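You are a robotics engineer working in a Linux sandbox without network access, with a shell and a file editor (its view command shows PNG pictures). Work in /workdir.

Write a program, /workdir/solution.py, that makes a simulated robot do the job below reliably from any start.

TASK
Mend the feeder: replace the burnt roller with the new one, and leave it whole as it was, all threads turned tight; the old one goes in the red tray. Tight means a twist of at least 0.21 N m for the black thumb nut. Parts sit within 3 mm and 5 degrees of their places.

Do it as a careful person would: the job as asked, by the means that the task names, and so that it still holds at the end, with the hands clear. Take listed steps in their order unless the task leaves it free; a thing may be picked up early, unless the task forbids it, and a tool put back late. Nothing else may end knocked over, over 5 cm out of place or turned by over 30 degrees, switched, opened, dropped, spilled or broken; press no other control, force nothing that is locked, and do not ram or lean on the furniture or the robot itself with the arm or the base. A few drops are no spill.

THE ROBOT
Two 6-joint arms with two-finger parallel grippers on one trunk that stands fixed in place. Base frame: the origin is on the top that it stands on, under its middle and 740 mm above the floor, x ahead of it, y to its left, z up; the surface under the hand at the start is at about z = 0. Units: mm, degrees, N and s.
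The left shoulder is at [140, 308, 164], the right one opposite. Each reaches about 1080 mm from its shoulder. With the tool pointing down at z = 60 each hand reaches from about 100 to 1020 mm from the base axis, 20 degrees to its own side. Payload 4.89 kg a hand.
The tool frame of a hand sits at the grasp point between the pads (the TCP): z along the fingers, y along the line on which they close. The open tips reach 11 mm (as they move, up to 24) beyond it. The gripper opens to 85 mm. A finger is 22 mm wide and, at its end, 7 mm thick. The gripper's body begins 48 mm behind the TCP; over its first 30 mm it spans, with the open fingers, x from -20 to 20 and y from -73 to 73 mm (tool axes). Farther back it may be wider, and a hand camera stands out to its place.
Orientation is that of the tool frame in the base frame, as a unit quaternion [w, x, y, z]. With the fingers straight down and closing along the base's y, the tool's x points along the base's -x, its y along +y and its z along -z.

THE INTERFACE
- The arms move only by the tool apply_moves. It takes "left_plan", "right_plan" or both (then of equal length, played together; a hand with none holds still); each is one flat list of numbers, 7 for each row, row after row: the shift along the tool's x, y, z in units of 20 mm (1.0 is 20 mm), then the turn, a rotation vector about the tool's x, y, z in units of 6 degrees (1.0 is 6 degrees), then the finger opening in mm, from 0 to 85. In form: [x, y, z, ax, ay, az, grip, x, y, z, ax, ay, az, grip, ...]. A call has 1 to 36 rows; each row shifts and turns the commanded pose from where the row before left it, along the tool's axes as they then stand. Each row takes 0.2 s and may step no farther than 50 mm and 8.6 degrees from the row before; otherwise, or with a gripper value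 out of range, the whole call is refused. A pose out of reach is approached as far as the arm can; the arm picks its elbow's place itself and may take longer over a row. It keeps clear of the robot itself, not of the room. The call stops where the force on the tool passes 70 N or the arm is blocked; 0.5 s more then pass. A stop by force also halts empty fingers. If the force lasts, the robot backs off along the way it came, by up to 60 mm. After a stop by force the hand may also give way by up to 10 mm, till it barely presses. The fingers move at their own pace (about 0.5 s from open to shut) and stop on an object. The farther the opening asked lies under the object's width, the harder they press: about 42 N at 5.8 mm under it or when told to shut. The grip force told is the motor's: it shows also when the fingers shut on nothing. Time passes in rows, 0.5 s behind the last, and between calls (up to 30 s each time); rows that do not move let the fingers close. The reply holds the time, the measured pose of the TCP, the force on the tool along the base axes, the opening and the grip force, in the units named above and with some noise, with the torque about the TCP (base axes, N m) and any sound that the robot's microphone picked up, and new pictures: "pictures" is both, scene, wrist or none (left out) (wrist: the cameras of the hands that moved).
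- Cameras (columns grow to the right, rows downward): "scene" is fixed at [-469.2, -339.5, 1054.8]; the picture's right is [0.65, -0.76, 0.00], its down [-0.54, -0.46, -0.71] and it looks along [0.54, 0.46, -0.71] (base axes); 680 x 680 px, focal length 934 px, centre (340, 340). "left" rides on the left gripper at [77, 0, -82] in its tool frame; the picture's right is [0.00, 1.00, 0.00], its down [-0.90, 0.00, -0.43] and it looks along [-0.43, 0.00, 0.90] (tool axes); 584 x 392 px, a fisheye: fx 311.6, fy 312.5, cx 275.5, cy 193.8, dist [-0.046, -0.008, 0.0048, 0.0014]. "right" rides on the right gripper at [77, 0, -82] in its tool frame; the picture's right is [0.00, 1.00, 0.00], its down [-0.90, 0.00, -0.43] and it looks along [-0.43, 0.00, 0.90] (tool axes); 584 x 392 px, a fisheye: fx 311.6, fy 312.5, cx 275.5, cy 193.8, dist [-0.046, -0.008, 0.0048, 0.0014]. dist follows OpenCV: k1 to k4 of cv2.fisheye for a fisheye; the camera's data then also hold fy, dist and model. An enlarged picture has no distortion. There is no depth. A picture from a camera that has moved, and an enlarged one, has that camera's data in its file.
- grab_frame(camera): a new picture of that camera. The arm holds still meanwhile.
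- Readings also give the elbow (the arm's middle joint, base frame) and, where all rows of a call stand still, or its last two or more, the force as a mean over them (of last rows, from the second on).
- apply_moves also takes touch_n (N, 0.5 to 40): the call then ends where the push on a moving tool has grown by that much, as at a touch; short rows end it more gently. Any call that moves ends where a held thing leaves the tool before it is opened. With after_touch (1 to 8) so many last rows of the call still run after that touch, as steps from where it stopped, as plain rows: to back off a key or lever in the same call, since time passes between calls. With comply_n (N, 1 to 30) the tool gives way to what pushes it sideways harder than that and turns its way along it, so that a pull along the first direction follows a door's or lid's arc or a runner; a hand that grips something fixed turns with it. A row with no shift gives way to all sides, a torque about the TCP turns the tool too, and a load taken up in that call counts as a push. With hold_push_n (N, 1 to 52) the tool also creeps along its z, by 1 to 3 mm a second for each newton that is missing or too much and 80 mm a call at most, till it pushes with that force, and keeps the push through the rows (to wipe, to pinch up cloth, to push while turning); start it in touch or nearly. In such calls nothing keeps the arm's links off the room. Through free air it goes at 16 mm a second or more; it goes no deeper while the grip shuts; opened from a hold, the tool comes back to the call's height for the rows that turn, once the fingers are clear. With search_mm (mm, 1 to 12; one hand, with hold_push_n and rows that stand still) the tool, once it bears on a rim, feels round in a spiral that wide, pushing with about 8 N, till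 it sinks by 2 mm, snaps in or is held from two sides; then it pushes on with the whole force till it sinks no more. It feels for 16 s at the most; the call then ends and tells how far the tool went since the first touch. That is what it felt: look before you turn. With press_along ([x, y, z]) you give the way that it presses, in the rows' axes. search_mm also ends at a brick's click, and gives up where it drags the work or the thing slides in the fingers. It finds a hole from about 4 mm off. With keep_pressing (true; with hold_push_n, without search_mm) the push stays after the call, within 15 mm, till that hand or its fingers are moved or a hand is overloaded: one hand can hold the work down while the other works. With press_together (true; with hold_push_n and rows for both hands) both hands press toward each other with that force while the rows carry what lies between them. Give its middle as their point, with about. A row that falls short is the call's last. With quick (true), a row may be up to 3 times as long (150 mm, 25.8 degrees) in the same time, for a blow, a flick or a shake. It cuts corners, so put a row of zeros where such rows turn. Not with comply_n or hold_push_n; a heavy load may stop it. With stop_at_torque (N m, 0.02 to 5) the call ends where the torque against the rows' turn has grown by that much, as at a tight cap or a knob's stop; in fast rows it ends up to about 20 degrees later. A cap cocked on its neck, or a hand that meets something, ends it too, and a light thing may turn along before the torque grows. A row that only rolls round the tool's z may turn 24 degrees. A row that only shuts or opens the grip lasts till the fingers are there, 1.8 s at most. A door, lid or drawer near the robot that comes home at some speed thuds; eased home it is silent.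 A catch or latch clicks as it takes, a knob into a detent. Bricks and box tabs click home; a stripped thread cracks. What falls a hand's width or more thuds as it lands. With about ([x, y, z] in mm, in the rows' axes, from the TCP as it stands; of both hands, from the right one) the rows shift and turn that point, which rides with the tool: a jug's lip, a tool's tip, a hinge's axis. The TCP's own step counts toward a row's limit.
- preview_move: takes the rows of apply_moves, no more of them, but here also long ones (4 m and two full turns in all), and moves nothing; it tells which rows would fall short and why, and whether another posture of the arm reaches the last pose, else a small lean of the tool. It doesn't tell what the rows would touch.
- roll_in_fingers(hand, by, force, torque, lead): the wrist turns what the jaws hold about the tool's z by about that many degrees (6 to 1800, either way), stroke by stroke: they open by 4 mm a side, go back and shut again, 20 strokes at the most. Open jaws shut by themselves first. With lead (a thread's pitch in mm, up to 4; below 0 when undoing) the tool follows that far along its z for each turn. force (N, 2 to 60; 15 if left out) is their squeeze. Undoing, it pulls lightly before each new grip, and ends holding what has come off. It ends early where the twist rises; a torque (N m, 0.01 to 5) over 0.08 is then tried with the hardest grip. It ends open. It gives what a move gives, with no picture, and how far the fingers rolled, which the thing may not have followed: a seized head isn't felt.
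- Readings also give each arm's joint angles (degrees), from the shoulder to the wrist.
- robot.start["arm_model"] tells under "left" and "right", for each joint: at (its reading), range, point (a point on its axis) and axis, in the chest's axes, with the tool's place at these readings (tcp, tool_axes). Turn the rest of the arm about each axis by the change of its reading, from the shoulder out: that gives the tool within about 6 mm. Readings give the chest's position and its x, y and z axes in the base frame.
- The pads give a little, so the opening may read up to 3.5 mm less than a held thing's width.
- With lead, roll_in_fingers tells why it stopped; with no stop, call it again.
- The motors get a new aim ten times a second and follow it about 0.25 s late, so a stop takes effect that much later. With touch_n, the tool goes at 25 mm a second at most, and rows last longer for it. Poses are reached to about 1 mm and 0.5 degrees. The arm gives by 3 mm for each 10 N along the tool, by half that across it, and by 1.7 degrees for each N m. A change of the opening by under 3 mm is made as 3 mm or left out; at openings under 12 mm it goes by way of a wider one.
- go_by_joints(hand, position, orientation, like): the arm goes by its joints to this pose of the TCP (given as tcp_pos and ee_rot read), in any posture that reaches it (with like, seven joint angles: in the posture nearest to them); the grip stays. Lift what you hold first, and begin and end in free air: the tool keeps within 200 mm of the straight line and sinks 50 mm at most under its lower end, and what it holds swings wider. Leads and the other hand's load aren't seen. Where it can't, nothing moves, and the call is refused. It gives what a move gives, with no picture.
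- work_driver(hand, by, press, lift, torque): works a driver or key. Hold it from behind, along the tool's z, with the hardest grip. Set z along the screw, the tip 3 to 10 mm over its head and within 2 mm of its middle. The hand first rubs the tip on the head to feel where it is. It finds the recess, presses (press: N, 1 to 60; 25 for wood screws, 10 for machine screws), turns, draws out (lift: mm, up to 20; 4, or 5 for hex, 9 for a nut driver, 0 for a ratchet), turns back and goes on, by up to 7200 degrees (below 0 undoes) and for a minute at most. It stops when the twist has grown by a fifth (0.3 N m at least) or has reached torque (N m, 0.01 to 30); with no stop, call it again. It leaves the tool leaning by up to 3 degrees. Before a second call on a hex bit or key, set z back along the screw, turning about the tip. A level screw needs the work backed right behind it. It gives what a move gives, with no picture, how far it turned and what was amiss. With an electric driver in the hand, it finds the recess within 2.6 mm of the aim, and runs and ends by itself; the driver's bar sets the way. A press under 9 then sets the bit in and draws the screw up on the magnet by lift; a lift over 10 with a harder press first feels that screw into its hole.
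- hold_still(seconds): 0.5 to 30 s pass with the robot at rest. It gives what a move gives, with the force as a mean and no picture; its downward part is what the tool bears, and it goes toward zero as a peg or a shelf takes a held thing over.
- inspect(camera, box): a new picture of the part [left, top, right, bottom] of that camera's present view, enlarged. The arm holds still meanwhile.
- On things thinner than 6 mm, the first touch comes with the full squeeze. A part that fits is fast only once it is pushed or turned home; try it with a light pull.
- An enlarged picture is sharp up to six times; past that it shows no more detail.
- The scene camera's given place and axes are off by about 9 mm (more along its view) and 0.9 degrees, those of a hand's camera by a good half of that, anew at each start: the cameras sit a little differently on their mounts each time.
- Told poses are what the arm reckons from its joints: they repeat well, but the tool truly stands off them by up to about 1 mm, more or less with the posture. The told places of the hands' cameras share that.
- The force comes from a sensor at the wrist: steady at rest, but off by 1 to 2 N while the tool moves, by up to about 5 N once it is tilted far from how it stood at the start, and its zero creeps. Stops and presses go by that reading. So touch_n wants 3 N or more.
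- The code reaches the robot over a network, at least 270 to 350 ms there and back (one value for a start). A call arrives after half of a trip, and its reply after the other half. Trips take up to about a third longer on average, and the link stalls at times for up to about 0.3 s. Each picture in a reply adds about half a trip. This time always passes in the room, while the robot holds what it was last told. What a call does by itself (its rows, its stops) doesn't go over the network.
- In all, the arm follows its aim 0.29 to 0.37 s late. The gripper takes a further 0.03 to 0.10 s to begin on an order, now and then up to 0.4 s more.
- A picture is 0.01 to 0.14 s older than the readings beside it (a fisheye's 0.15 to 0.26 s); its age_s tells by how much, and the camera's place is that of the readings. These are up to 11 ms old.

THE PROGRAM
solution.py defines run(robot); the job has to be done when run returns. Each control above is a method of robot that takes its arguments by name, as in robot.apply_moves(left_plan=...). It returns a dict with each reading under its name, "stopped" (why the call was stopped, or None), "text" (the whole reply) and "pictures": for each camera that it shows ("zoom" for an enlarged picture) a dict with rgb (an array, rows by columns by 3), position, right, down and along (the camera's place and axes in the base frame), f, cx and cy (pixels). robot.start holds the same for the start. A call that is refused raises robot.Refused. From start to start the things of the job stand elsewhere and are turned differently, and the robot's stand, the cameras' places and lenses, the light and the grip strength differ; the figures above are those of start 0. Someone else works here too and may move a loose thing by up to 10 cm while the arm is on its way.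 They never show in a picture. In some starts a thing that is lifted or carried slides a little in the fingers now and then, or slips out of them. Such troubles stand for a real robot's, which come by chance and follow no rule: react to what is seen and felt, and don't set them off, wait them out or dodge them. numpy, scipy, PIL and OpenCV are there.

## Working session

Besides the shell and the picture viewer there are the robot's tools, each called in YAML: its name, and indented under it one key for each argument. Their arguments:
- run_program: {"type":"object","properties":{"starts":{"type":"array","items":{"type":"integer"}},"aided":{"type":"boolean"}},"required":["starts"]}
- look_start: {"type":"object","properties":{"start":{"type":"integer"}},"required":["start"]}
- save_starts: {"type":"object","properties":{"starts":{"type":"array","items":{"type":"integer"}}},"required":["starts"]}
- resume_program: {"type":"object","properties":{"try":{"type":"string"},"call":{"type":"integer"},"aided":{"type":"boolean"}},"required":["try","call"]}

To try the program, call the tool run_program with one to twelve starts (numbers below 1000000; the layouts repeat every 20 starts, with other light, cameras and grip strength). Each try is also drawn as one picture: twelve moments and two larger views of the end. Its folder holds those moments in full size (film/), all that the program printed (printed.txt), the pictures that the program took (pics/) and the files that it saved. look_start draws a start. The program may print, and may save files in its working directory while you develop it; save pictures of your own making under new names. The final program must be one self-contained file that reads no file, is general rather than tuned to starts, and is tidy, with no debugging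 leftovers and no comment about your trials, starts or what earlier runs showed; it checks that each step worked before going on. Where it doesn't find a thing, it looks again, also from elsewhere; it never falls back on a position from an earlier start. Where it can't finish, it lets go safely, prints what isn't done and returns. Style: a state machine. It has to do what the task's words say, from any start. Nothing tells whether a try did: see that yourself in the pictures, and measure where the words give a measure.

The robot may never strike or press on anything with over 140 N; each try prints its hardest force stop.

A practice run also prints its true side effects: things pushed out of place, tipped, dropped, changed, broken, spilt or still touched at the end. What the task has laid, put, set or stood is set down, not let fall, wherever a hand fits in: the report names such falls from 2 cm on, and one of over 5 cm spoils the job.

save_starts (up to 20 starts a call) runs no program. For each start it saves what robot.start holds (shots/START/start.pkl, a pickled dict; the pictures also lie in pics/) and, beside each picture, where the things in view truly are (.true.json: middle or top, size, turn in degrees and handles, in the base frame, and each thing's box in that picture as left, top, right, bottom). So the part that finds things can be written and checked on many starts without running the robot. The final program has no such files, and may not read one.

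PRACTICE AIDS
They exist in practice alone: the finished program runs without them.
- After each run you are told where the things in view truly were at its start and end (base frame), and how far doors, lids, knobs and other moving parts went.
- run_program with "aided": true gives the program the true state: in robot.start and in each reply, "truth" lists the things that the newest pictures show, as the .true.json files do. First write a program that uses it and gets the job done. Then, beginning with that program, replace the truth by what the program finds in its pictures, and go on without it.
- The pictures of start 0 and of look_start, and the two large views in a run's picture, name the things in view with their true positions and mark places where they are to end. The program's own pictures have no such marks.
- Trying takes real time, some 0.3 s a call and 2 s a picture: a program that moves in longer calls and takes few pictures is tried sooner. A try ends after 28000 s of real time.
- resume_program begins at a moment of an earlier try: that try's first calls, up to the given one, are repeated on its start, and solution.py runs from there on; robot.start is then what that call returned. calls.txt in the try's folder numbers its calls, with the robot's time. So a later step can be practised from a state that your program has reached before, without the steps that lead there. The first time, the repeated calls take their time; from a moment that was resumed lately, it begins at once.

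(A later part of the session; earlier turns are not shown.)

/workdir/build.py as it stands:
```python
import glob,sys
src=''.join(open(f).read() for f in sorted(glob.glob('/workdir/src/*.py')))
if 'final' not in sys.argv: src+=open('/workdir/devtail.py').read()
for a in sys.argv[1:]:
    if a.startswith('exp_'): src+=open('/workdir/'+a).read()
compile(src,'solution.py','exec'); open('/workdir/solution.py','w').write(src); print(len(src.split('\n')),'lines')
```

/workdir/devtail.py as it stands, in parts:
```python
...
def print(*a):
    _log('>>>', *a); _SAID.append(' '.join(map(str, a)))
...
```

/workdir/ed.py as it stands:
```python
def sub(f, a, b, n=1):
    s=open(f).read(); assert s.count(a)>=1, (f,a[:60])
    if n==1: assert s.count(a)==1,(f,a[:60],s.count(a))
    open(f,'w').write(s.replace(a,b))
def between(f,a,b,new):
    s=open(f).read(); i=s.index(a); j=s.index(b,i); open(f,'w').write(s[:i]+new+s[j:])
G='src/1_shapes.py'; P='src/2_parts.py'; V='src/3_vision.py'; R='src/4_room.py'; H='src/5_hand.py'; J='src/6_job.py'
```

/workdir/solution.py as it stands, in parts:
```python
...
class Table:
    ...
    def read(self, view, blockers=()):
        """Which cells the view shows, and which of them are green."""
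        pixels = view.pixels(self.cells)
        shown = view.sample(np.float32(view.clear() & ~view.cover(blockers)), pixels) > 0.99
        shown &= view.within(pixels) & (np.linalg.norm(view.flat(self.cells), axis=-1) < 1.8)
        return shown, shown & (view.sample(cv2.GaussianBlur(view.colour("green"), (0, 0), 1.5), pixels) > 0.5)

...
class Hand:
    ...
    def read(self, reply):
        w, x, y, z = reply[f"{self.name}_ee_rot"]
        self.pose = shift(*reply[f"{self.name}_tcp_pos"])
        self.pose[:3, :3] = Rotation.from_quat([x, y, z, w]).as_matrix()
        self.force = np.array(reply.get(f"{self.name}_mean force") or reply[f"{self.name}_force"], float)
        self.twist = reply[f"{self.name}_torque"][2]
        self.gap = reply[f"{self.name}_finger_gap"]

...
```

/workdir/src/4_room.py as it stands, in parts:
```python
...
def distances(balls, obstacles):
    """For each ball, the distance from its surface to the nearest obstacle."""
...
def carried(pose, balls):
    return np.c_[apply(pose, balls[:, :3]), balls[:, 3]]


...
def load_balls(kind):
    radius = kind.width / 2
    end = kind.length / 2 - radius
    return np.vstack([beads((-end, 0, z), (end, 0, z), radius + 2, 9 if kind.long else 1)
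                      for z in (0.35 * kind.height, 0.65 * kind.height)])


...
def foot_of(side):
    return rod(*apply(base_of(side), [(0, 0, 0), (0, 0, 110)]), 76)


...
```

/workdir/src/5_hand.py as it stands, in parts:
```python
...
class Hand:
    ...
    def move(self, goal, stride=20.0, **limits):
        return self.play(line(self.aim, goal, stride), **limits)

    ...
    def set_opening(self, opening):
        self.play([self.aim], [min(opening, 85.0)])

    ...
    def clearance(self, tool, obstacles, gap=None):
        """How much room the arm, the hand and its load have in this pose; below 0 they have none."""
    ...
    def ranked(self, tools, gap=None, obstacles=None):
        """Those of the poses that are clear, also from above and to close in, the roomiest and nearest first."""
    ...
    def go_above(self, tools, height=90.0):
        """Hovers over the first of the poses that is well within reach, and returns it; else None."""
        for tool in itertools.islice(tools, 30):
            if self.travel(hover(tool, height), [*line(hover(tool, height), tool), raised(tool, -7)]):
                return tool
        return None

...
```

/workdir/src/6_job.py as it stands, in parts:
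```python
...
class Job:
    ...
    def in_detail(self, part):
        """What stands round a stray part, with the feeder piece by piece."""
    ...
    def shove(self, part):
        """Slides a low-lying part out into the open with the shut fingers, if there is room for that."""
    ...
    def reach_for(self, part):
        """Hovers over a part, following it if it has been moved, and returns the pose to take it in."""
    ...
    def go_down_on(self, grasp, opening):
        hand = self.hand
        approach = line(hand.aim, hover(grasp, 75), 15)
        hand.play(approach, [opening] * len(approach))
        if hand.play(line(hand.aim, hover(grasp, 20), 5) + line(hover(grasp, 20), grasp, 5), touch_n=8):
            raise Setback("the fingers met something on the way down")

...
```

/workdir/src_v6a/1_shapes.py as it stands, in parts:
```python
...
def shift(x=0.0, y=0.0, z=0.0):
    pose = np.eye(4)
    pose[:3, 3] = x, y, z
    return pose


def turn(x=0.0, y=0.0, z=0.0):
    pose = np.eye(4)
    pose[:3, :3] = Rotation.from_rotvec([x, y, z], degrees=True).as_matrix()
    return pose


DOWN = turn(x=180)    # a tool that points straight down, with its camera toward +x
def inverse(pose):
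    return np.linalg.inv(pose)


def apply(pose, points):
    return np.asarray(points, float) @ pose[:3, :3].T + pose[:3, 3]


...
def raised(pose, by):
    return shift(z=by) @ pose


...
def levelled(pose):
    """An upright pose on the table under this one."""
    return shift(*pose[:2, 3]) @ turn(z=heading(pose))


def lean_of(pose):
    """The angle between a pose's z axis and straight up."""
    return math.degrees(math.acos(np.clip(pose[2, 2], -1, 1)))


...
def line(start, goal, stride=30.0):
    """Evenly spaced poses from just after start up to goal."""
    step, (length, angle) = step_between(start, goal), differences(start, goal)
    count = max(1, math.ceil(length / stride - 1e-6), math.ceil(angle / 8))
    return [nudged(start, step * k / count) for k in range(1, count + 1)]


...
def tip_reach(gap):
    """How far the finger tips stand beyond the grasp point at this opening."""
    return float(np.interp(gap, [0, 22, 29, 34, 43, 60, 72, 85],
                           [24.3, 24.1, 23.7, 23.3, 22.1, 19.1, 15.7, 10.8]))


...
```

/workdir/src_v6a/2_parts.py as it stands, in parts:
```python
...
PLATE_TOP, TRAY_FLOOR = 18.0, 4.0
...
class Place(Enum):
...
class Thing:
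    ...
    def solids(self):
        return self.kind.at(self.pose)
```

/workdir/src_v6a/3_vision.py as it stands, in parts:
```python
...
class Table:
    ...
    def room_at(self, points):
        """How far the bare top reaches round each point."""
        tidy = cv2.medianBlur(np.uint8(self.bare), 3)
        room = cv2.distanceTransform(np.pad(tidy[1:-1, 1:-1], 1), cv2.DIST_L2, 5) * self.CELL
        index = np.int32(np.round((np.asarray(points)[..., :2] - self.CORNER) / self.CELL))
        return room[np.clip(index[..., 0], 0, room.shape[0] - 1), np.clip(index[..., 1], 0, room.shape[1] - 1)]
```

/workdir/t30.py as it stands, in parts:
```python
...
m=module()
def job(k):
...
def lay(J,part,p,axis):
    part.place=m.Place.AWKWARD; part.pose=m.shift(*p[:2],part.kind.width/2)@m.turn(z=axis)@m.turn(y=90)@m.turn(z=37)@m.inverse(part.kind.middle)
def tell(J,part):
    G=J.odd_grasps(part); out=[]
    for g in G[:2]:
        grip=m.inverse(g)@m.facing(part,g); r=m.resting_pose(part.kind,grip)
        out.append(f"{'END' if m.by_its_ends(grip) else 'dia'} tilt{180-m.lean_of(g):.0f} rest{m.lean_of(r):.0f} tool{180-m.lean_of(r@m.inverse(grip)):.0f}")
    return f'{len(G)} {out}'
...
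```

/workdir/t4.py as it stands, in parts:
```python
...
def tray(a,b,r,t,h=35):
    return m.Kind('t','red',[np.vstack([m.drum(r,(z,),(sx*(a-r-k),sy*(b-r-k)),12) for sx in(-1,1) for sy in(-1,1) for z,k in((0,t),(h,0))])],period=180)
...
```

```bash
cd /workdir; cat > /tmp/e.py <<'EOF'
import sys; sys.path.insert(0,'/workdir')
from ed import *
between(J, "    def shove(self, part):", "    def reach_for(self, part):", '''    def shove(self, part):
        """Slides a part out into the open with the shut fingers, if there is room for that."""
        hand, corners = self.hand, np.vstack(part.solids())
        hand.set_opening(0)
        obstacles = self.in_detail(part) + [foot_of(hand.side)]
        for way, push in self.ways_out(part, obstacles):
            local = apply(inverse(way), corners)
            behind = way @ shift(local[local[:, 2] > 6, 0].min() - 22, 0, tip_reach(0) + 5.5)
            tools = [behind @ turn(z=yaw) @ DOWN @ turn(y=tilt) for yaw in range(0, 360, 45) for tilt in (0, -12, 12)]
            tools = [tool for tool in hand.ranked(tools, obstacles=obstacles)
                     if all(hand.clearance(pose, obstacles) > 0 for pose in line(tool, push @ tool))]
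            if (tool := hand.go_above(tools[:4], 130)) is not None:
                self.go_down_on(tool, 0)
                hand.move(push @ tool, 5, touch_n=12)
                part.pose = push @ part.pose
                return

    def ways_out(self, part, obstacles):
        """The clear ways to slide a part on the table or the feeder's plate, those that end roomiest first."""
        kind, bottom, ways = part.kind, np.vstack(part.solids())[:, 2].min(), []
        if bottom > PLATE_TOP + 6:
            return []
        middle = raised(levelled(part.pose @ kind.middle), PLATE_TOP if bottom > PLATE_TOP - 6 else 0)
        for yaw in range(0, 360, 180 if kind.long else 15):
            way = middle @ turn(z=yaw)
            push = shift(*way[:3, 0] * (140 if kind.long else 90))
            rooms = [distances(carried(pose, load_balls(kind)), obstacles).min()
                     for pose in [part.pose, *line(part.pose, push @ part.pose, 15)]]
            if min(rooms) > min(rooms[0], 0) - 4:
                ways.append((min(rooms[-1], 60) + min(self.table.room_at((push @ way)[:3, 3]), 60), way, push))
        return [(way, push) for _, way, push in sorted(ways, key=lambda way: -way[0])]

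''')
EOF
python3 /tmp/e.py; cat > t36.py <<'EOF'
from t30 import *
import time
def trial(k,nm,p,axis,tray=None,lean=True):
    J,F=job(k); loc=m.apply(m.inverse(F),J.table.cells); J.table.bare=(abs(loc[...,0])<750)&(loc[...,1]>-340)&(loc[...,1]<520)
    if tray: J.tray.pose=m.shift(*tray[:2])@m.turn(z=tray[2])
    part={'collar':J.collar,'old':J.old,'nut':J.nuts[0],'cap':J.caps[0],'new':J.new,'bar':J.bar,'guard':J.guard}[nm]; h=J.hand
    if lean: lay(J,part,p,axis)
    else: part.place=m.Place.AWKWARD; part.pose=m.apply and F@m.shift(*p)@m.turn(z=axis)
    t=time.time(); g=tell(J,part); out=[]
    def so(o): h.gap=h.opening=o
    h.set_opening=so; h.go_above=lambda tools,*a:(tools[0] if tools else None); J.go_down_on=lambda *a:None
    h.move=lambda goal,*a,**k: out.append(f'push to {np.int32(goal[:3,3])} tilt {180-m.lean_of(goal):.0f}')
    n=len(J.ways_out(part,J.in_detail(part)+[m.foot_of(h.side)])); J.shove(part)
    print(k,nm,p,g[:60],'| ways',n,out,f'{time.time()-t:.1f}s')
trial(723,'nut',(179,-21),-114,(159,-99,-114))
trial(728,'nut',(314,-391),-45,(295,-463,-45))
trial(729,'new',(360,-353),-32,(320,-415,-32))
trial(717,'nut',(87,-329),163)
trial(716,'nut',(82,510),166)
trial(617,'nut',(128,359),48)
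trial(420,'bar',(0,74,0),0,lean=False)
trial(420,'bar',(30,-74,0),0,lean=False)
trial(420,'guard',(0,79,0),0,lean=False)
trial(420,'bar',(0,40,18),0,lean=False)
trial(420,'collar',(55,10,18),0,lean=False)
trial(420,'cap',(55,0,18),0,lean=False)
trial(420,'nut',(58,0,18),0,lean=False)
EOF
python3 t36.py
```

```text
723 nut (179, -21) 5 ['dia tilt0 rest28 tool62', 'dia tilt0 rest90 tool0'] | ways 10 ['push to [130   0  29] tilt 0'] 2.0s
728 nut (314, -391) 0 [] | ways 3 [] 1.2s
729 new (360, -353) 41 ['END tilt0 rest90 tool0', 'END tilt0 rest90 tool0'] | ways 8 ['push to [ 397 -376   29] tilt 0'] 2.5s
717 nut (87, -329) 6 ['END tilt40 rest90 tool0', 'END tilt50 rest90 tool0'] | ways 15 [] 0.8s
716 nut (82, 510) 6 ['END tilt40 rest90 tool0', 'END tilt50 rest90 tool0'] | ways 15 [] 0.7s
617 nut (128, 359) 0 [] | ways 15 [] 3.2s
420 bar (0, 74, 0) 0 [] | ways 2 ['push to [344 240  29] tilt 12'] 1.0s
420 bar (30, -74, 0) 0 [] | ways 1 [] 0.7s
420 guard (0, 79, 0) 0 [] | ways 2 ['push to [349 178  29] tilt 12'] 0.4s
420 bar (0, 40, 18) 0 [] | ways 2 ['push to [310 240  47] tilt 12'] 0.8s
420 collar (55, 10, 18) 0 [] | ways 18 [] 3.3s
420 cap (55, 0, 18) 0 [] | ways 18 [] 4.5s
420 nut (58, 0, 18) 0 [] | ways 16 [] 3.7s
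```

```bash
cd /workdir; for f in runs/0{1[3-9],2[0-9],3[01]}_start*/log.txt; do grep -B1 -A1 "slipped out" $f | grep -v "^--" | awk -v f=$(basename $(dirname $f)) '{ if ($1==">>>") printf "%s ", $6; else { for(i=1;i<=NF;i++) if($i=="g") printf "%s:%s ", substr($3,1,9), $(i+1) } } END {if (NR) print " <" f}'; done | cut -c1-210 | grep -v "_drop" | head -40
```

```text
park:0.0 thumb recover:0.0 mount:0.0 bridge recover:0.0  <015_start102
take_up<u:0.0 thumb recover:0.0 set_down<:0.0 thumb recover:0.0  <015_start106
take_up<p:0.0 burnt recover:0.0  <015_start109
take_up<p:7.2 burnt recover:0.0  <015_start118
take_up<p:0.0 bridge recover:0.0 mount:0.0 bridge recover:0.0 park:0.0 bridge recover:0.0  <018_start324
mount:0.0 collar recover:0.0  <021_start337
park:0.0 guard recover:0.0  <022_start401
park:0.0 cap recover:0.0 park:0.0 cap recover:0.0 park:0.0 bridge recover:0.0  <022_start402
park:0.0 collar recover:0.0 park:0.0 burnt recover:0.0 take_up<p:0.0 burnt recover:0.0 take_up<p:0.0 collar recover:0.0 go_above_:0.0 thumb recover:0.0  <022_start404
park:0.0 thumb recover:0.0 park<resc:0.0 thumb recover:0.0 park<resc:0.0 thumb recover:0.0 park:0.0 cap recover:0.0 take_up<p:0.0 bridge recover:0.0 take_up<p:0.0 new recover:0.0 park<resc:0.0 new recover:0.0 p
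mount:0.0 bridge recover:0.0  <022_start407
park:0.0 collar recover:0.0 mount:0.0 cap recover:0.0 go_above_:0.0 thumb recover:0.0  <022_start409
park:0.0 cap recover:0.0 mount:0.0 bridge recover:0.0 mount:0.0 cap recover:0.0  <022_start410
park:0.0 guard recover:0.0  <022_start413
park:0.0 thumb recover:0.0  <022_start416
park:0.0 bridge recover:0.0 mount:0.0 new recover:0.0 mount:0.0 cap recover:0.0  <022_start417
park:0.0 guard recover:0.0 park:0.0 cap recover:0.0 park:0.0 collar recover:0.0  <023_start420
mount:0.0 collar recover:0.0 mount:0.0 bridge recover:0.0  <023_start423
park:0.0 cap recover:0.0 rescue:0.0 cap recover:0.0 scrap:0.0 burnt recover:0.0 mount:0.0 bridge recover:0.0  <023_start427
park:0.0 thumb recover:0.0 take_up<p:0.0 bridge recover:0.0 park:0.0 bridge recover:0.0 park:0.0 collar recover:0.0  <023_start428
set_down<:0.0 burnt recover:0.0 mount:0.0 collar recover:0.0 mount:0.0 bridge recover:0.0 go_above_:0.0 thumb recover:0.0  <023_start431
park:0.0 thumb recover:0.0 park:0.0 bridge recover:0.0 set_down<:0.0 collar recover:0.0 scrap:0.0 burnt recover:0.0  <023_start434
park:0.0 cap recover:0.0  <023_start437
park:0.0 bridge recover:0.0 scrap:0.0 burnt recover:0.0  <023_start439
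_roll<_ro:0.0 new recover:0.0  <030_start700
take_up<p:0.4 new recover:0.0  <030_start705
set_down<:35.5 new recover:35.2  <031_start729
set_down<:0.0 thumb recover:0.0  <031_start738
```

```bash
cd /workdir; python3 build.py final; nproc; (for k in "0 1 2 3 4" "5 6 7 8 9" "10 11 12 13 14" "15 16 17 18 19"; do python3 mock.py $k > /tmp/mock_$(echo $k | cut -d' ' -f1).txt 2>&1 & done; wait); cat /tmp/mock_*.txt | sed -E 's/ (nut|guard|cap|bar|collar|roller)\[[-0-9,]*\]//g' | cut -c1-150; awk 'length>120' solution.py | wc -l; python3 -m pyflakes solution.py 2>&1 | head
```

```text
1867 lines
2
0 638s cpu 46s wall 285 arm 265 rest [ 388 -331]tilt20 ['Tightened a thumb nut to 0.40 N m.', 'Tightened a thumb nut to 0.40 N m.']
1 604s cpu 38s wall 502 arm 498 rest [322 297] ['Tightened a thumb nut to 0.40 N m.', 'Tightened a thumb nut to 0.40 N m.']
2 603s cpu 40s wall 502 arm 497 rest [322 297] ['Tightened a thumb nut to 0.40 N m.', 'Tightened a thumb nut to 0.40 N m.']
3 592s cpu 34s wall 285 arm 260 rest [ 460 -419] ['Tightened a thumb nut to 0.40 N m.', 'Tightened a thumb nut to 0.40 N m.']
4 597s cpu 33s wall 351 arm 346 rest [460 419] ['Tightened a thumb nut to 0.40 N m.', 'Tightened a thumb nut to 0.40 N m.']
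10 594s cpu 42s wall 350 arm 345 rest [446 523] ['Tightened a thumb nut to 0.40 N m.', 'Tightened a thumb nut to 0.40 N m.']
11 631s cpu 46s wall 285 arm 245 rest [460 420]tilt15 ['The burnt roller needs another grip to go into the tray.', 'Tightened a thumb nut to 0.40 N m.
12 598s cpu 37s wall 502 arm 497 rest [322 297] ['Tightened a thumb nut to 0.40 N m.', 'Tightened a thumb nut to 0.40 N m.']
13 588s cpu 33s wall 322 arm 317 rest [ 446 -523] ['Tightened a thumb nut to 0.40 N m.', 'Tightened a thumb nut to 0.40 N m.']
14 611s cpu 32s wall 502 arm 497 rest [322 297] ['Tightened a thumb nut to 0.40 N m.', 'Tightened a thumb nut to 0.40 N m.']
15 583s cpu 38s wall 363 arm 358 rest [ 446 -523] ['Tightened a thumb nut to 0.40 N m.', 'Tightened a thumb nut to 0.40 N m.']
16 582s cpu 35s wall 347 arm 343 rest [ 446 -523] ['Tightened a thumb nut to 0.40 N m.', 'Tightened a thumb nut to 0.40 N m.']
17 608s cpu 37s wall 351 arm 346 rest [388 331] ['Tightened a thumb nut to 0.40 N m.', 'Tightened a thumb nut to 0.40 N m.']
18 673s cpu 51s wall 502 arm 497 rest [322 297]tilt15tilt10 ['The burnt roller needs another grip to go into the tray.', 'Tightened a thumb nut to 0.4
19 596s cpu 31s wall 340 arm 335 rest [446 523] ['Tightened a thumb nut to 0.40 N m.', 'Tightened a thumb nut to 0.40 N m.']
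5 636s cpu 44s wall 285 arm 263 rest [388 332]tilt10 ['Tightened a thumb nut to 0.40 N m.', 'Tightened a thumb nut to 0.40 N m.']
6 601s cpu 38s wall 502 arm 497 rest [322 297] ['Tightened a thumb nut to 0.40 N m.', 'Tightened a thumb nut to 0.40 N m.']
7 611s cpu 37s wall 502 arm 497 rest [322 297] ['Tightened a thumb nut to 0.40 N m.', 'Tightened a thumb nut to 0.40 N m.']
8 604s cpu 35s wall 502 arm 497 rest [322 297] ['Tightened a thumb nut to 0.40 N m.', 'Tightened a thumb nut to 0.40 N m.']
9 633s cpu 35s wall 502 arm 497 rest [322 297]tilt20 ['Tightened a thumb nut to 0.40 N m.', 'Tightened a thumb nut to 0.40 N m.']
7 581s cpu 16s wall 502 arm 497 rest [322 297] []
13 562s cpu 13s wall 322 arm 317 rest [ 446 -523] []
16 553s cpu 14s wall 347 arm 343 rest [ 446 -523] []
18 532s cpu 21s wall 502 arm 497 rest [322 297]tilt15tilt10 ['The burnt roller needs another grip to go into the tray.', 'Setback in MOUNT: there is n
19 564s cpu 12s wall 340 arm 335 rest [446 523] []
0
python3.13: No module named pyflakes
```

```bash
cd /workdir; sed -n 1,70p src/1_shapes.py; sed -n 1,284p src/3_vision.py
```

```text
"""Mends the feeder: strips it, swaps the burnt roller for the new one and builds it up again.

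The hand nearer to the feeder does the work while the other keeps out of the way. Things are
found by laying their known outlines on the hand camera's pictures, every route is checked
against a model of the room, and every contact is felt for. Job is the state machine.
"""
import copy
import itertools
import math
from collections import namedtuple
from enum import Enum, auto

import cv2
import numpy as np
from scipy.spatial.transform import Rotation

# ------------------------------------------------------------------ geometry
# A pose is a 4 x 4 matrix. Lengths are mm, angles degrees.


def shift(x=0.0, y=0.0, z=0.0):
    pose = np.eye(4)
    pose[:3, 3] = x, y, z
    return pose


def turn(x=0.0, y=0.0, z=0.0):
    pose = np.eye(4)
    pose[:3, :3] = Rotation.from_rotvec([x, y, z], degrees=True).as_matrix()
    return pose


DOWN = turn(x=180)    # a tool that points straight down, with its camera toward +x


def inverse(pose):
    return np.linalg.inv(pose)


def apply(pose, points):
    return np.asarray(points, float) @ pose[:3, :3].T + pose[:3, 3]


def spin_of(pose):
    return Rotation.from_matrix(pose[:3, :3]).as_rotvec(degrees=True)


def step_between(a, b):
    """The shift and the turn, in a's axes, that lead from a to b."""
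    change = inverse(a) @ b
    return np.append(change[:3, 3], spin_of(change))


def nudged(pose, step):
    """The pose shifted by step[:3] and turned by step[3:], in its own axes."""
    return pose @ shift(*step[:3]) @ turn(*step[3:])


def differences(a, b):
    """The distance and the angle between two poses."""
    return np.linalg.norm(step_between(a, b).reshape(2, 3), axis=1)


def apart(a, b):
    """The distance between two poses, seen from above."""
    return float(np.hypot(*(a[:2, 3] - b[:2, 3])))


def raised(pose, by):
    return shift(z=by) @ pose


# -------------------------------------------------------------------- vision

TABLE_TINT = np.array([-0.15, -0.10])    # log(red / green) and log(blue / green) of the table top


def ramp(values, zero, one):
    return np.clip((values - zero) / (one - zero), 0, 1)


class Lens:
    """What has been learnt about one camera: its colour cast and how it sits on its mount."""

    def __init__(self):
        self.gains = None
        self.mount = np.eye(4)

    def balance(self, rgb):
        """Takes the colour cast from the green table top, which fills much of a wide view."""
        log = np.log(cv2.GaussianBlur(rgb, (0, 0), 2).astype(np.float32) + 4)
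        tint = log[..., ::2] - log[..., 1:2]
        green = (tint.sum(2) < -0.12) & (tint.max(2) < 0.03) & (log[..., 1] > 3.7)
        if green.mean() > 0.03:
            red, blue = np.exp(TABLE_TINT - np.median(tint[green], 0))
            self.gains = np.float32([red, 1, blue])


class View:
    """A picture together with the place of its camera and of the fingers in it."""

    def __init__(self, picture, lens, tool=None, gap=85.0):
        self.lens, self.tool, self.gap = lens, tool, gap
        self.raw = picture["rgb"]
        self.height, self.width = self.raw.shape[:2]
        self.focal = np.array([picture["f"], picture.get("fy", picture["f"])], float)
        self.centre = np.array([picture["cx"], picture["cy"]], float) - 0.5
        self.bend = picture.get("dist")
        self.told = shift(*picture["position"])
        axes = np.array([picture[k] for k in ("right", "down", "along")], float).T
        self.told[:3, :3] = Rotation.from_matrix(axes).as_matrix()
        if lens.gains is None:
            lens.balance(self.raw)
        self.cache = {}

    @property
    def pose(self):
        return self.told @ self.lens.mount

    def shrink(self, factor):
        size = round(self.width * factor), round(self.height * factor)
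        factor = np.divide(size, (self.width, self.height))
        self.raw, (self.width, self.height) = cv2.resize(self.raw, size, interpolation=cv2.INTER_AREA), size
        self.focal, self.centre = self.focal * factor, (self.centre + 0.5) * factor - 0.5

    def moved(self, tool):
        """The same camera, with no picture of its own, for another pose of the tool."""
        view = copy.copy(self)
        view.told, view.tool = tool @ inverse(self.tool) @ self.told, tool
        return view

    def flat(self, points):
        """Points as an ideal pinhole camera of focal length 1 sees them."""
        local = apply(inverse(self.pose), points)
        return local[..., :2] / np.maximum(local[..., 2:], 1e-3)

    def pixels(self, points):
        flat = self.flat(points)
        if self.bend is not None:
            radius = np.linalg.norm(flat, axis=-1, keepdims=True) + 1e-9
            flat = flat * self.bent(np.arctan(radius)) / radius
        return flat * self.focal + self.centre

    def bent(self, angle):
        return angle * np.polyval([*self.bend[::-1], 1], angle ** 2)

    def on_level(self, pixels, z):
        """Where the rays through these pixels meet the level z; far off if they never do."""
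        flat = (np.asarray(pixels, float) - self.centre) / self.focal
        if self.bend is not None:
            radius = np.linalg.norm(flat, axis=-1, keepdims=True) + 1e-9
            angles = np.linspace(0, 1.4, 300)
            flat = flat * np.tan(np.interp(radius, self.bent(angles), angles)) / radius
        rays = np.concatenate([flat, np.ones_like(flat[..., :1])], -1) @ self.pose[:3, :3].T
        eye = self.pose[:3, 3]
        return eye + rays * ((z - eye[2]) / np.minimum(rays[..., 2:], -1e-3))

    def within(self, pixels, border=2):
        x, y = pixels[..., 0], pixels[..., 1]
        inside = (x > border) & (y > border) & (x < self.width - 1 - border) & (y < self.height - 1 - border)
        if self.bend is not None:
            inside &= np.linalg.norm((pixels - self.centre) / self.focal, axis=-1) < 0.93
        return inside

    def scale(self, point):
        """Pixels per mm at that point."""
        return self.focal[0] / np.linalg.norm(np.asarray(point) - self.pose[:3, 3])

    def sample(self, image, pixels):
        pixels = np.clip(pixels, -1e4, 1e4).astype(np.float32)
        return cv2.remap(image, pixels[..., 0], pixels[..., 1], cv2.INTER_LINEAR,
                         borderMode=cv2.BORDER_REPLICATE)

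    def fingers(self):
        return [] if self.tool is None else [apply(self.tool, s) for s in finger_solids(self.gap)]

    def in_front(self, solids):
        """The parts of these convex solids that lie before the camera."""
        for solid in solids:
            depth = apply(inverse(self.pose), solid)[:, 2] - 10
            front = depth > 0
            if front.any():
                share = (depth[front, None] / (depth[front, None] - depth[~front]))[..., None]
                cuts = solid[front, None] * (1 - share) + solid[~front] * share
                yield np.vstack([solid[front], cuts.reshape(-1, 3)])

    def cover(self, solids):
        """The pixels that these convex solids would cover."""
        mask = np.zeros((self.height, self.width), np.uint8)
        for solid in self.in_front(solids):
            corners = solid[hull_of(self.flat(solid))[0]]
            rim = np.linspace(corners, np.roll(corners, -1, 0), 16, endpoint=False, axis=1)
            cv2.fillPoly(mask, [np.int32(np.clip(self.pixels(rim.reshape(-1, 3)), -3e4, 3e4) * 8)], 1, shift=3)
        return mask > 0

    def clear(self):
        """The pixels that show the room rather than the fingers or the lens's rim."""
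        if "clear" not in self.cache:
            grid = np.stack(np.meshgrid(np.arange(self.width), np.arange(self.height)), -1)
            self.cache["clear"] = self.within(grid, 0) & ~self.cover(self.fingers())
        return self.cache["clear"]

    def rgb(self):
        if "rgb" not in self.cache:
            gains = 1 if self.lens.gains is None else self.lens.gains
            self.cache["rgb"] = cv2.GaussianBlur(self.raw.astype(np.float32) * gains, (0, 0), 1.0)
        return self.cache["rgb"]

    def colour(self, name):
        """From 0 to 1 for each pixel: how well it fits the named colour."""
        if name not in self.cache:
            hue, purity, light = cv2.split(cv2.cvtColor(self.rgb(), cv2.COLOR_RGB2HSV))
            purity = purity * light / (light + 6)

            def near(middle, half, least):
                off = np.abs(wrap(hue - middle))
                return ramp(off, half * 1.2 + 1, half * 0.8 - 1) * ramp(purity, least * 0.7, least * 1.3)

            green = near(135, 50, 0.07) * ramp(purity, 0.5, 0.4)
            usual = np.median(light[green > 0.5]) if (green > 0.5).mean() > 0.01 else np.percentile(light, 70)
            makers = {
                "green": lambda: green,
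                "orange": lambda: near(20, 11, 0.30) * ramp(light / usual, 0.35, 0.55),
                "tan": lambda: near(31, 13, 0.25),
                "brown": lambda: near(20, 25, 0.16) * ramp(light / usual, 1.0, 0.8),
                "brass": lambda: near(46, 17, 0.42),
                "blue": lambda: near(210, 22, 0.35),
                "red": lambda: near(358, 12, 0.28),
                "black": lambda: ramp(light / usual, 0.72, 0.45) * ramp(purity * light / usual, 0.2, 0.12)
                * (1 - green * ramp(light / usual, 0.2, 0.35)),
                "grey": lambda: (1 - green) * ramp(purity, 0.36, 0.24) * ramp(light / usual, 0.3, 0.5),
                "white": lambda: (1 - green) * ramp(purity, 0.25, 0.17) * ramp(light / usual, 0.8, 1.0),
            }
            self.cache[name] = np.float32(makers[name]())
        return self.cache[name]


def hull_of(flat):
    """The corners of the convex hull, in order, and the outward normals of its sides."""
    order = cv2.convexHull(np.float32(flat), returnPoints=False)[:, 0]
    sides = np.roll(flat[order], -1, 0) - flat[order]
    normals = np.c_[sides[:, 1], -sides[:, 0]] / (np.linalg.norm(sides, axis=1, keepdims=True) + 1e-12)
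    if normals[0] @ (flat[order].mean(0) - flat[order[0]]) > 0:
        normals = -normals
    return order, normals


def outline(view, kind, pose, blockers):
    """Points on a thing's visible rims, their outward normals in the picture, and which lie on holes."""
    solids, count = kind.at(pose), len(kind.solids)
    eye = apply(inverse(pose), view.pose[:3, 3])
    rims = solids + [apply(pose, hole) for hole in kind.holes
                     if (eye[2] - hole[0, 2]) * (1 if hole[0, 2] else -1) > 0.2 * np.linalg.norm(eye)]
    shapes = [view.flat(solid) for solid in [*rims, *view.in_front(blockers)]]
    hulls = [hull_of(flat) for flat in shapes]
    step = 4 / view.focal[0]
    points, sides, owners = [], [], []
    for index, rim in enumerate(rims):
        order, normals = hulls[index]
        ring = np.append(order, order[0])
        along = np.append(0, np.cumsum(np.linalg.norm(np.diff(shapes[index][ring], axis=0), axis=1)))
        marks = np.arange(min(step, along[-1]) / 2, along[-1], max(step, along[-1] / 400))
        side = np.searchsorted(along, marks) - 1
        share = ((marks - along[side]) / (along[side + 1] - along[side]))[:, None]
        points.append(rim[ring[side]] * (1 - share) + rim[ring[side + 1]] * share)
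        sides.append(rim[ring[side + 1]] - rim[ring[side]])
        owners.append(np.c_[np.full(len(side), index), normals[side]])
    points, sides, owners = np.vstack(points), np.vstack(sides), np.vstack(owners)
    flat, pixels, on_hole = view.flat(points), view.pixels(points), owners[:, 0] >= count
    keep = view.within(pixels, 5)
    for index, (order, normals) in enumerate(hulls):
        outside = (flat @ normals.T - (shapes[index][order] * normals).sum(1)).max(1)
        if index < count:
            keep &= (owners[:, 0] == index) | on_hole | (outside > 0.02 * step)
        elif index >= len(rims):
            keep &= outside > 1.2 * step
    tangent = view.pixels(points + 0.1 * sides / np.linalg.norm(sides, axis=1, keepdims=True)) - pixels
    normals = np.c_[tangent[:, 1], -tangent[:, 0]] / (np.linalg.norm(tangent, axis=1, keepdims=True) + 1e-12)
    normals *= np.sign((normals * owners[:, 1:]).sum(1, keepdims=True))
    return points[keep], normals[keep], on_hole[keep]


def find_edges(view, colour, drab, pixels, normals, reach):
    """How far along each normal the colour ends, in pixels, and how clearly (0 to 1)."""
    offsets = np.arange(-math.ceil(reach) - 4, math.ceil(reach) + 5.0)
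    probes = pixels[:, None] + offsets[:, None] * normals[:, None]
    member, rgb = view.sample(view.colour(colour), probes), view.sample(view.rgb(), probes)
    ends = np.maximum(member[:, :-8], member[:, 1:-7]) - np.minimum(member[:, 8:], member[:, 7:-1])
    ends = np.clip(ends, drab[:, None], 1)
    slope = np.linalg.norm(rgb[:, 2:] - rgb[:, :-2], axis=2)
    score = ends * np.sqrt(slope[:, 3:-3]) * np.exp(-0.5 * (offsets[4:-4] / reach) ** 2)
    row, best = np.arange(len(pixels)), score.argmax(1)
    peak = best + 3
    for _ in range(2):
        peak = peak + np.stack([slope[row, peak + k] for k in (-1, 0, 1)]).argmax(0) - 1
    before, top, after = (slope[row, peak + k] for k in (-1, 0, 1))
    fine = np.clip(0.5 * (before - after) / np.minimum(before - 2 * top + after, -1e-6), -0.5, 0.5)
    return offsets[peak + 1] + fine, ramp(ends[row, best], 0.1, 0.45) * ramp(top, 2.5, 7)


def fit(kind, pose, views, doubt, reaches, blockers=(), mount_doubt=(0,) * 6):
    """Lays a thing's outline on the pictures; returns its pose and how well that is supported.

    The support is the share of the rim that agrees, along or across the thing, whichever is less.
    doubt tells how far the pose may be off in its own six axes, and reaches how far from the
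    outline each round looks for edges. With mount_doubt, the camera's seat is corrected as well.
    """
    lens = views[0].lens
    sigma = np.array([*doubt, *mount_doubt], float)
    free = np.flatnonzero(sigma)
    first_mount, state, support = lens.mount, np.zeros(12), 0.0

    def misses(trial):
        lens.mount = nudged(first_mount, trial[6:])
        placed = nudged(pose, trial[:6])
        return np.concatenate([((view.pixels(apply(placed, points)) - found) * normals).sum(1) / scale
                               for view, points, normals, found, scale, _ in rims])

    for reach in reaches:
        placed, rims = nudged(pose, state[:6]), []
        for view in views:
            points, normals, on_hole = outline(view, kind, placed, view.fingers() + list(blockers))
            if len(points) > 8:
                pixels, scale = view.pixels(points), view.scale(placed[:3, 3])
                off, clarity = find_edges(view, kind.colour, np.where(on_hole, 1, kind.drab),
                                          pixels, normals, max(2, reach * scale))
                rims.append((view, apply(inverse(placed), points), normals,
                             pixels + off[:, None] * normals, scale, clarity))
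        if not rims:
            return placed, 0.0
        clarity = np.concatenate([rim[5] for rim in rims])
        grain = np.concatenate([np.full(len(rim[5]), max(reach * 0.35, 0.7 / rim[4])) for rim in rims])
        miss = misses(state)
        slopes = np.stack([(misses(state + 0.01 * np.eye(12)[k]) - miss) / 0.01 for k in free], 1)
        step = np.zeros(len(free))
        for _ in range(6):
            weight = 0.2 * clarity / grain ** 2 / (1 + ((miss + slopes @ step) / grain) ** 2 / 2) ** 2
            step = -np.linalg.solve(slopes.T @ (slopes * weight[:, None]) + np.diag(sigma[free] ** -2),
                                    slopes.T @ (weight * miss) + state[free] / sigma[free] ** 2)
        state[free] += step
        agrees, telling = (np.abs(misses(state)) < 2 * grain + 0.3) & (clarity > 0.3), slopes[:, :2] ** 2
        support = float((agrees @ telling / (telling.sum(0) + 1)).min())
    return nudged(pose, state[:6]), support


def fit_standing(kind, pose, view, blockers, doubt=10.0):
    """Fits a thing that rests at a known height, so that only its place and its turn are open."""
    reaches = [reach for reach in (12, 9, 6, 4, 2.5) if reach <= doubt] + ([2.5] if kind is TRAY else [1.5, 1, 0.7])
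    sigma = (doubt, doubt, 0, 0, 0, 10 if kind.period else 0)
    seeds = (0, -15, 15) if kind is NUT else (0,)
    return max((fit(kind, pose @ turn(z=seed), [view], sigma, reaches, blockers) for seed in seeds),
               key=lambda result: result[1])
```

```bash
cd /workdir; ls -l --time-style=full-iso /tmp/mock_*.txt | awk '{print $6,$7,$9}'; python3 - <<'EOF'
import ast,re,collections
s=open('solution.py').read(); t=ast.parse(s)
names=[n.name for n in ast.walk(t) if isinstance(n,(ast.FunctionDef,ast.ClassDef))]+[x.id for n in t.body if isinstance(n,ast.Assign) for y in n.targets for x in ast.walk(y) if isinstance(x,ast.Name)]
print([n for n in names if len(re.findall(r'\b'+n+r'\b',s))<2 and n.upper() not in s])
import builtins,symtable
g={n for n in names}|{'np','cv2','math','copy','itertools','namedtuple','Enum','auto','Rotation'}|set(dir(builtins))
def walk(tb):
    for y in tb.get_symbols():
        if y.is_global() and y.is_referenced() and y.get_name() not in g: print('undefined',y.get_name(),tb.get_name())
    for c in tb.get_children(): walk(c)
walk(symtable.symtable(s,'s','exec'))
for f in ast.walk(t):
    if isinstance(f,ast.FunctionDef):
        st={x.id for x in ast.walk(f) if isinstance(x,ast.Name) and isinstance(x.ctx,ast.Store)}; ld={x.id for x in ast.walk(f) if isinstance(x,ast.Name) and isinstance(x.ctx,ast.Load)}
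        if st-ld-{'_'}: print('unused',f.name,st-ld)
EOF
cp solution.py keep_final_v4.py; rm -rf src_v6a; cp -r src src_v7
```

```text
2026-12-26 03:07:10.526028799 /tmp/mock_0.txt
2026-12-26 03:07:10.242028790 /tmp/mock_10.txt
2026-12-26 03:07:11.254028825 /tmp/mock_15.txt
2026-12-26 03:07:08.554028732 /tmp/mock_5.txt
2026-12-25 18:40:30.408981079 /tmp/mock_7.txt
[]
undefined a top
undefined side top
undefined u top
undefined r top
undefined radius top
undefined z top
undefined x top
undefined y top
```

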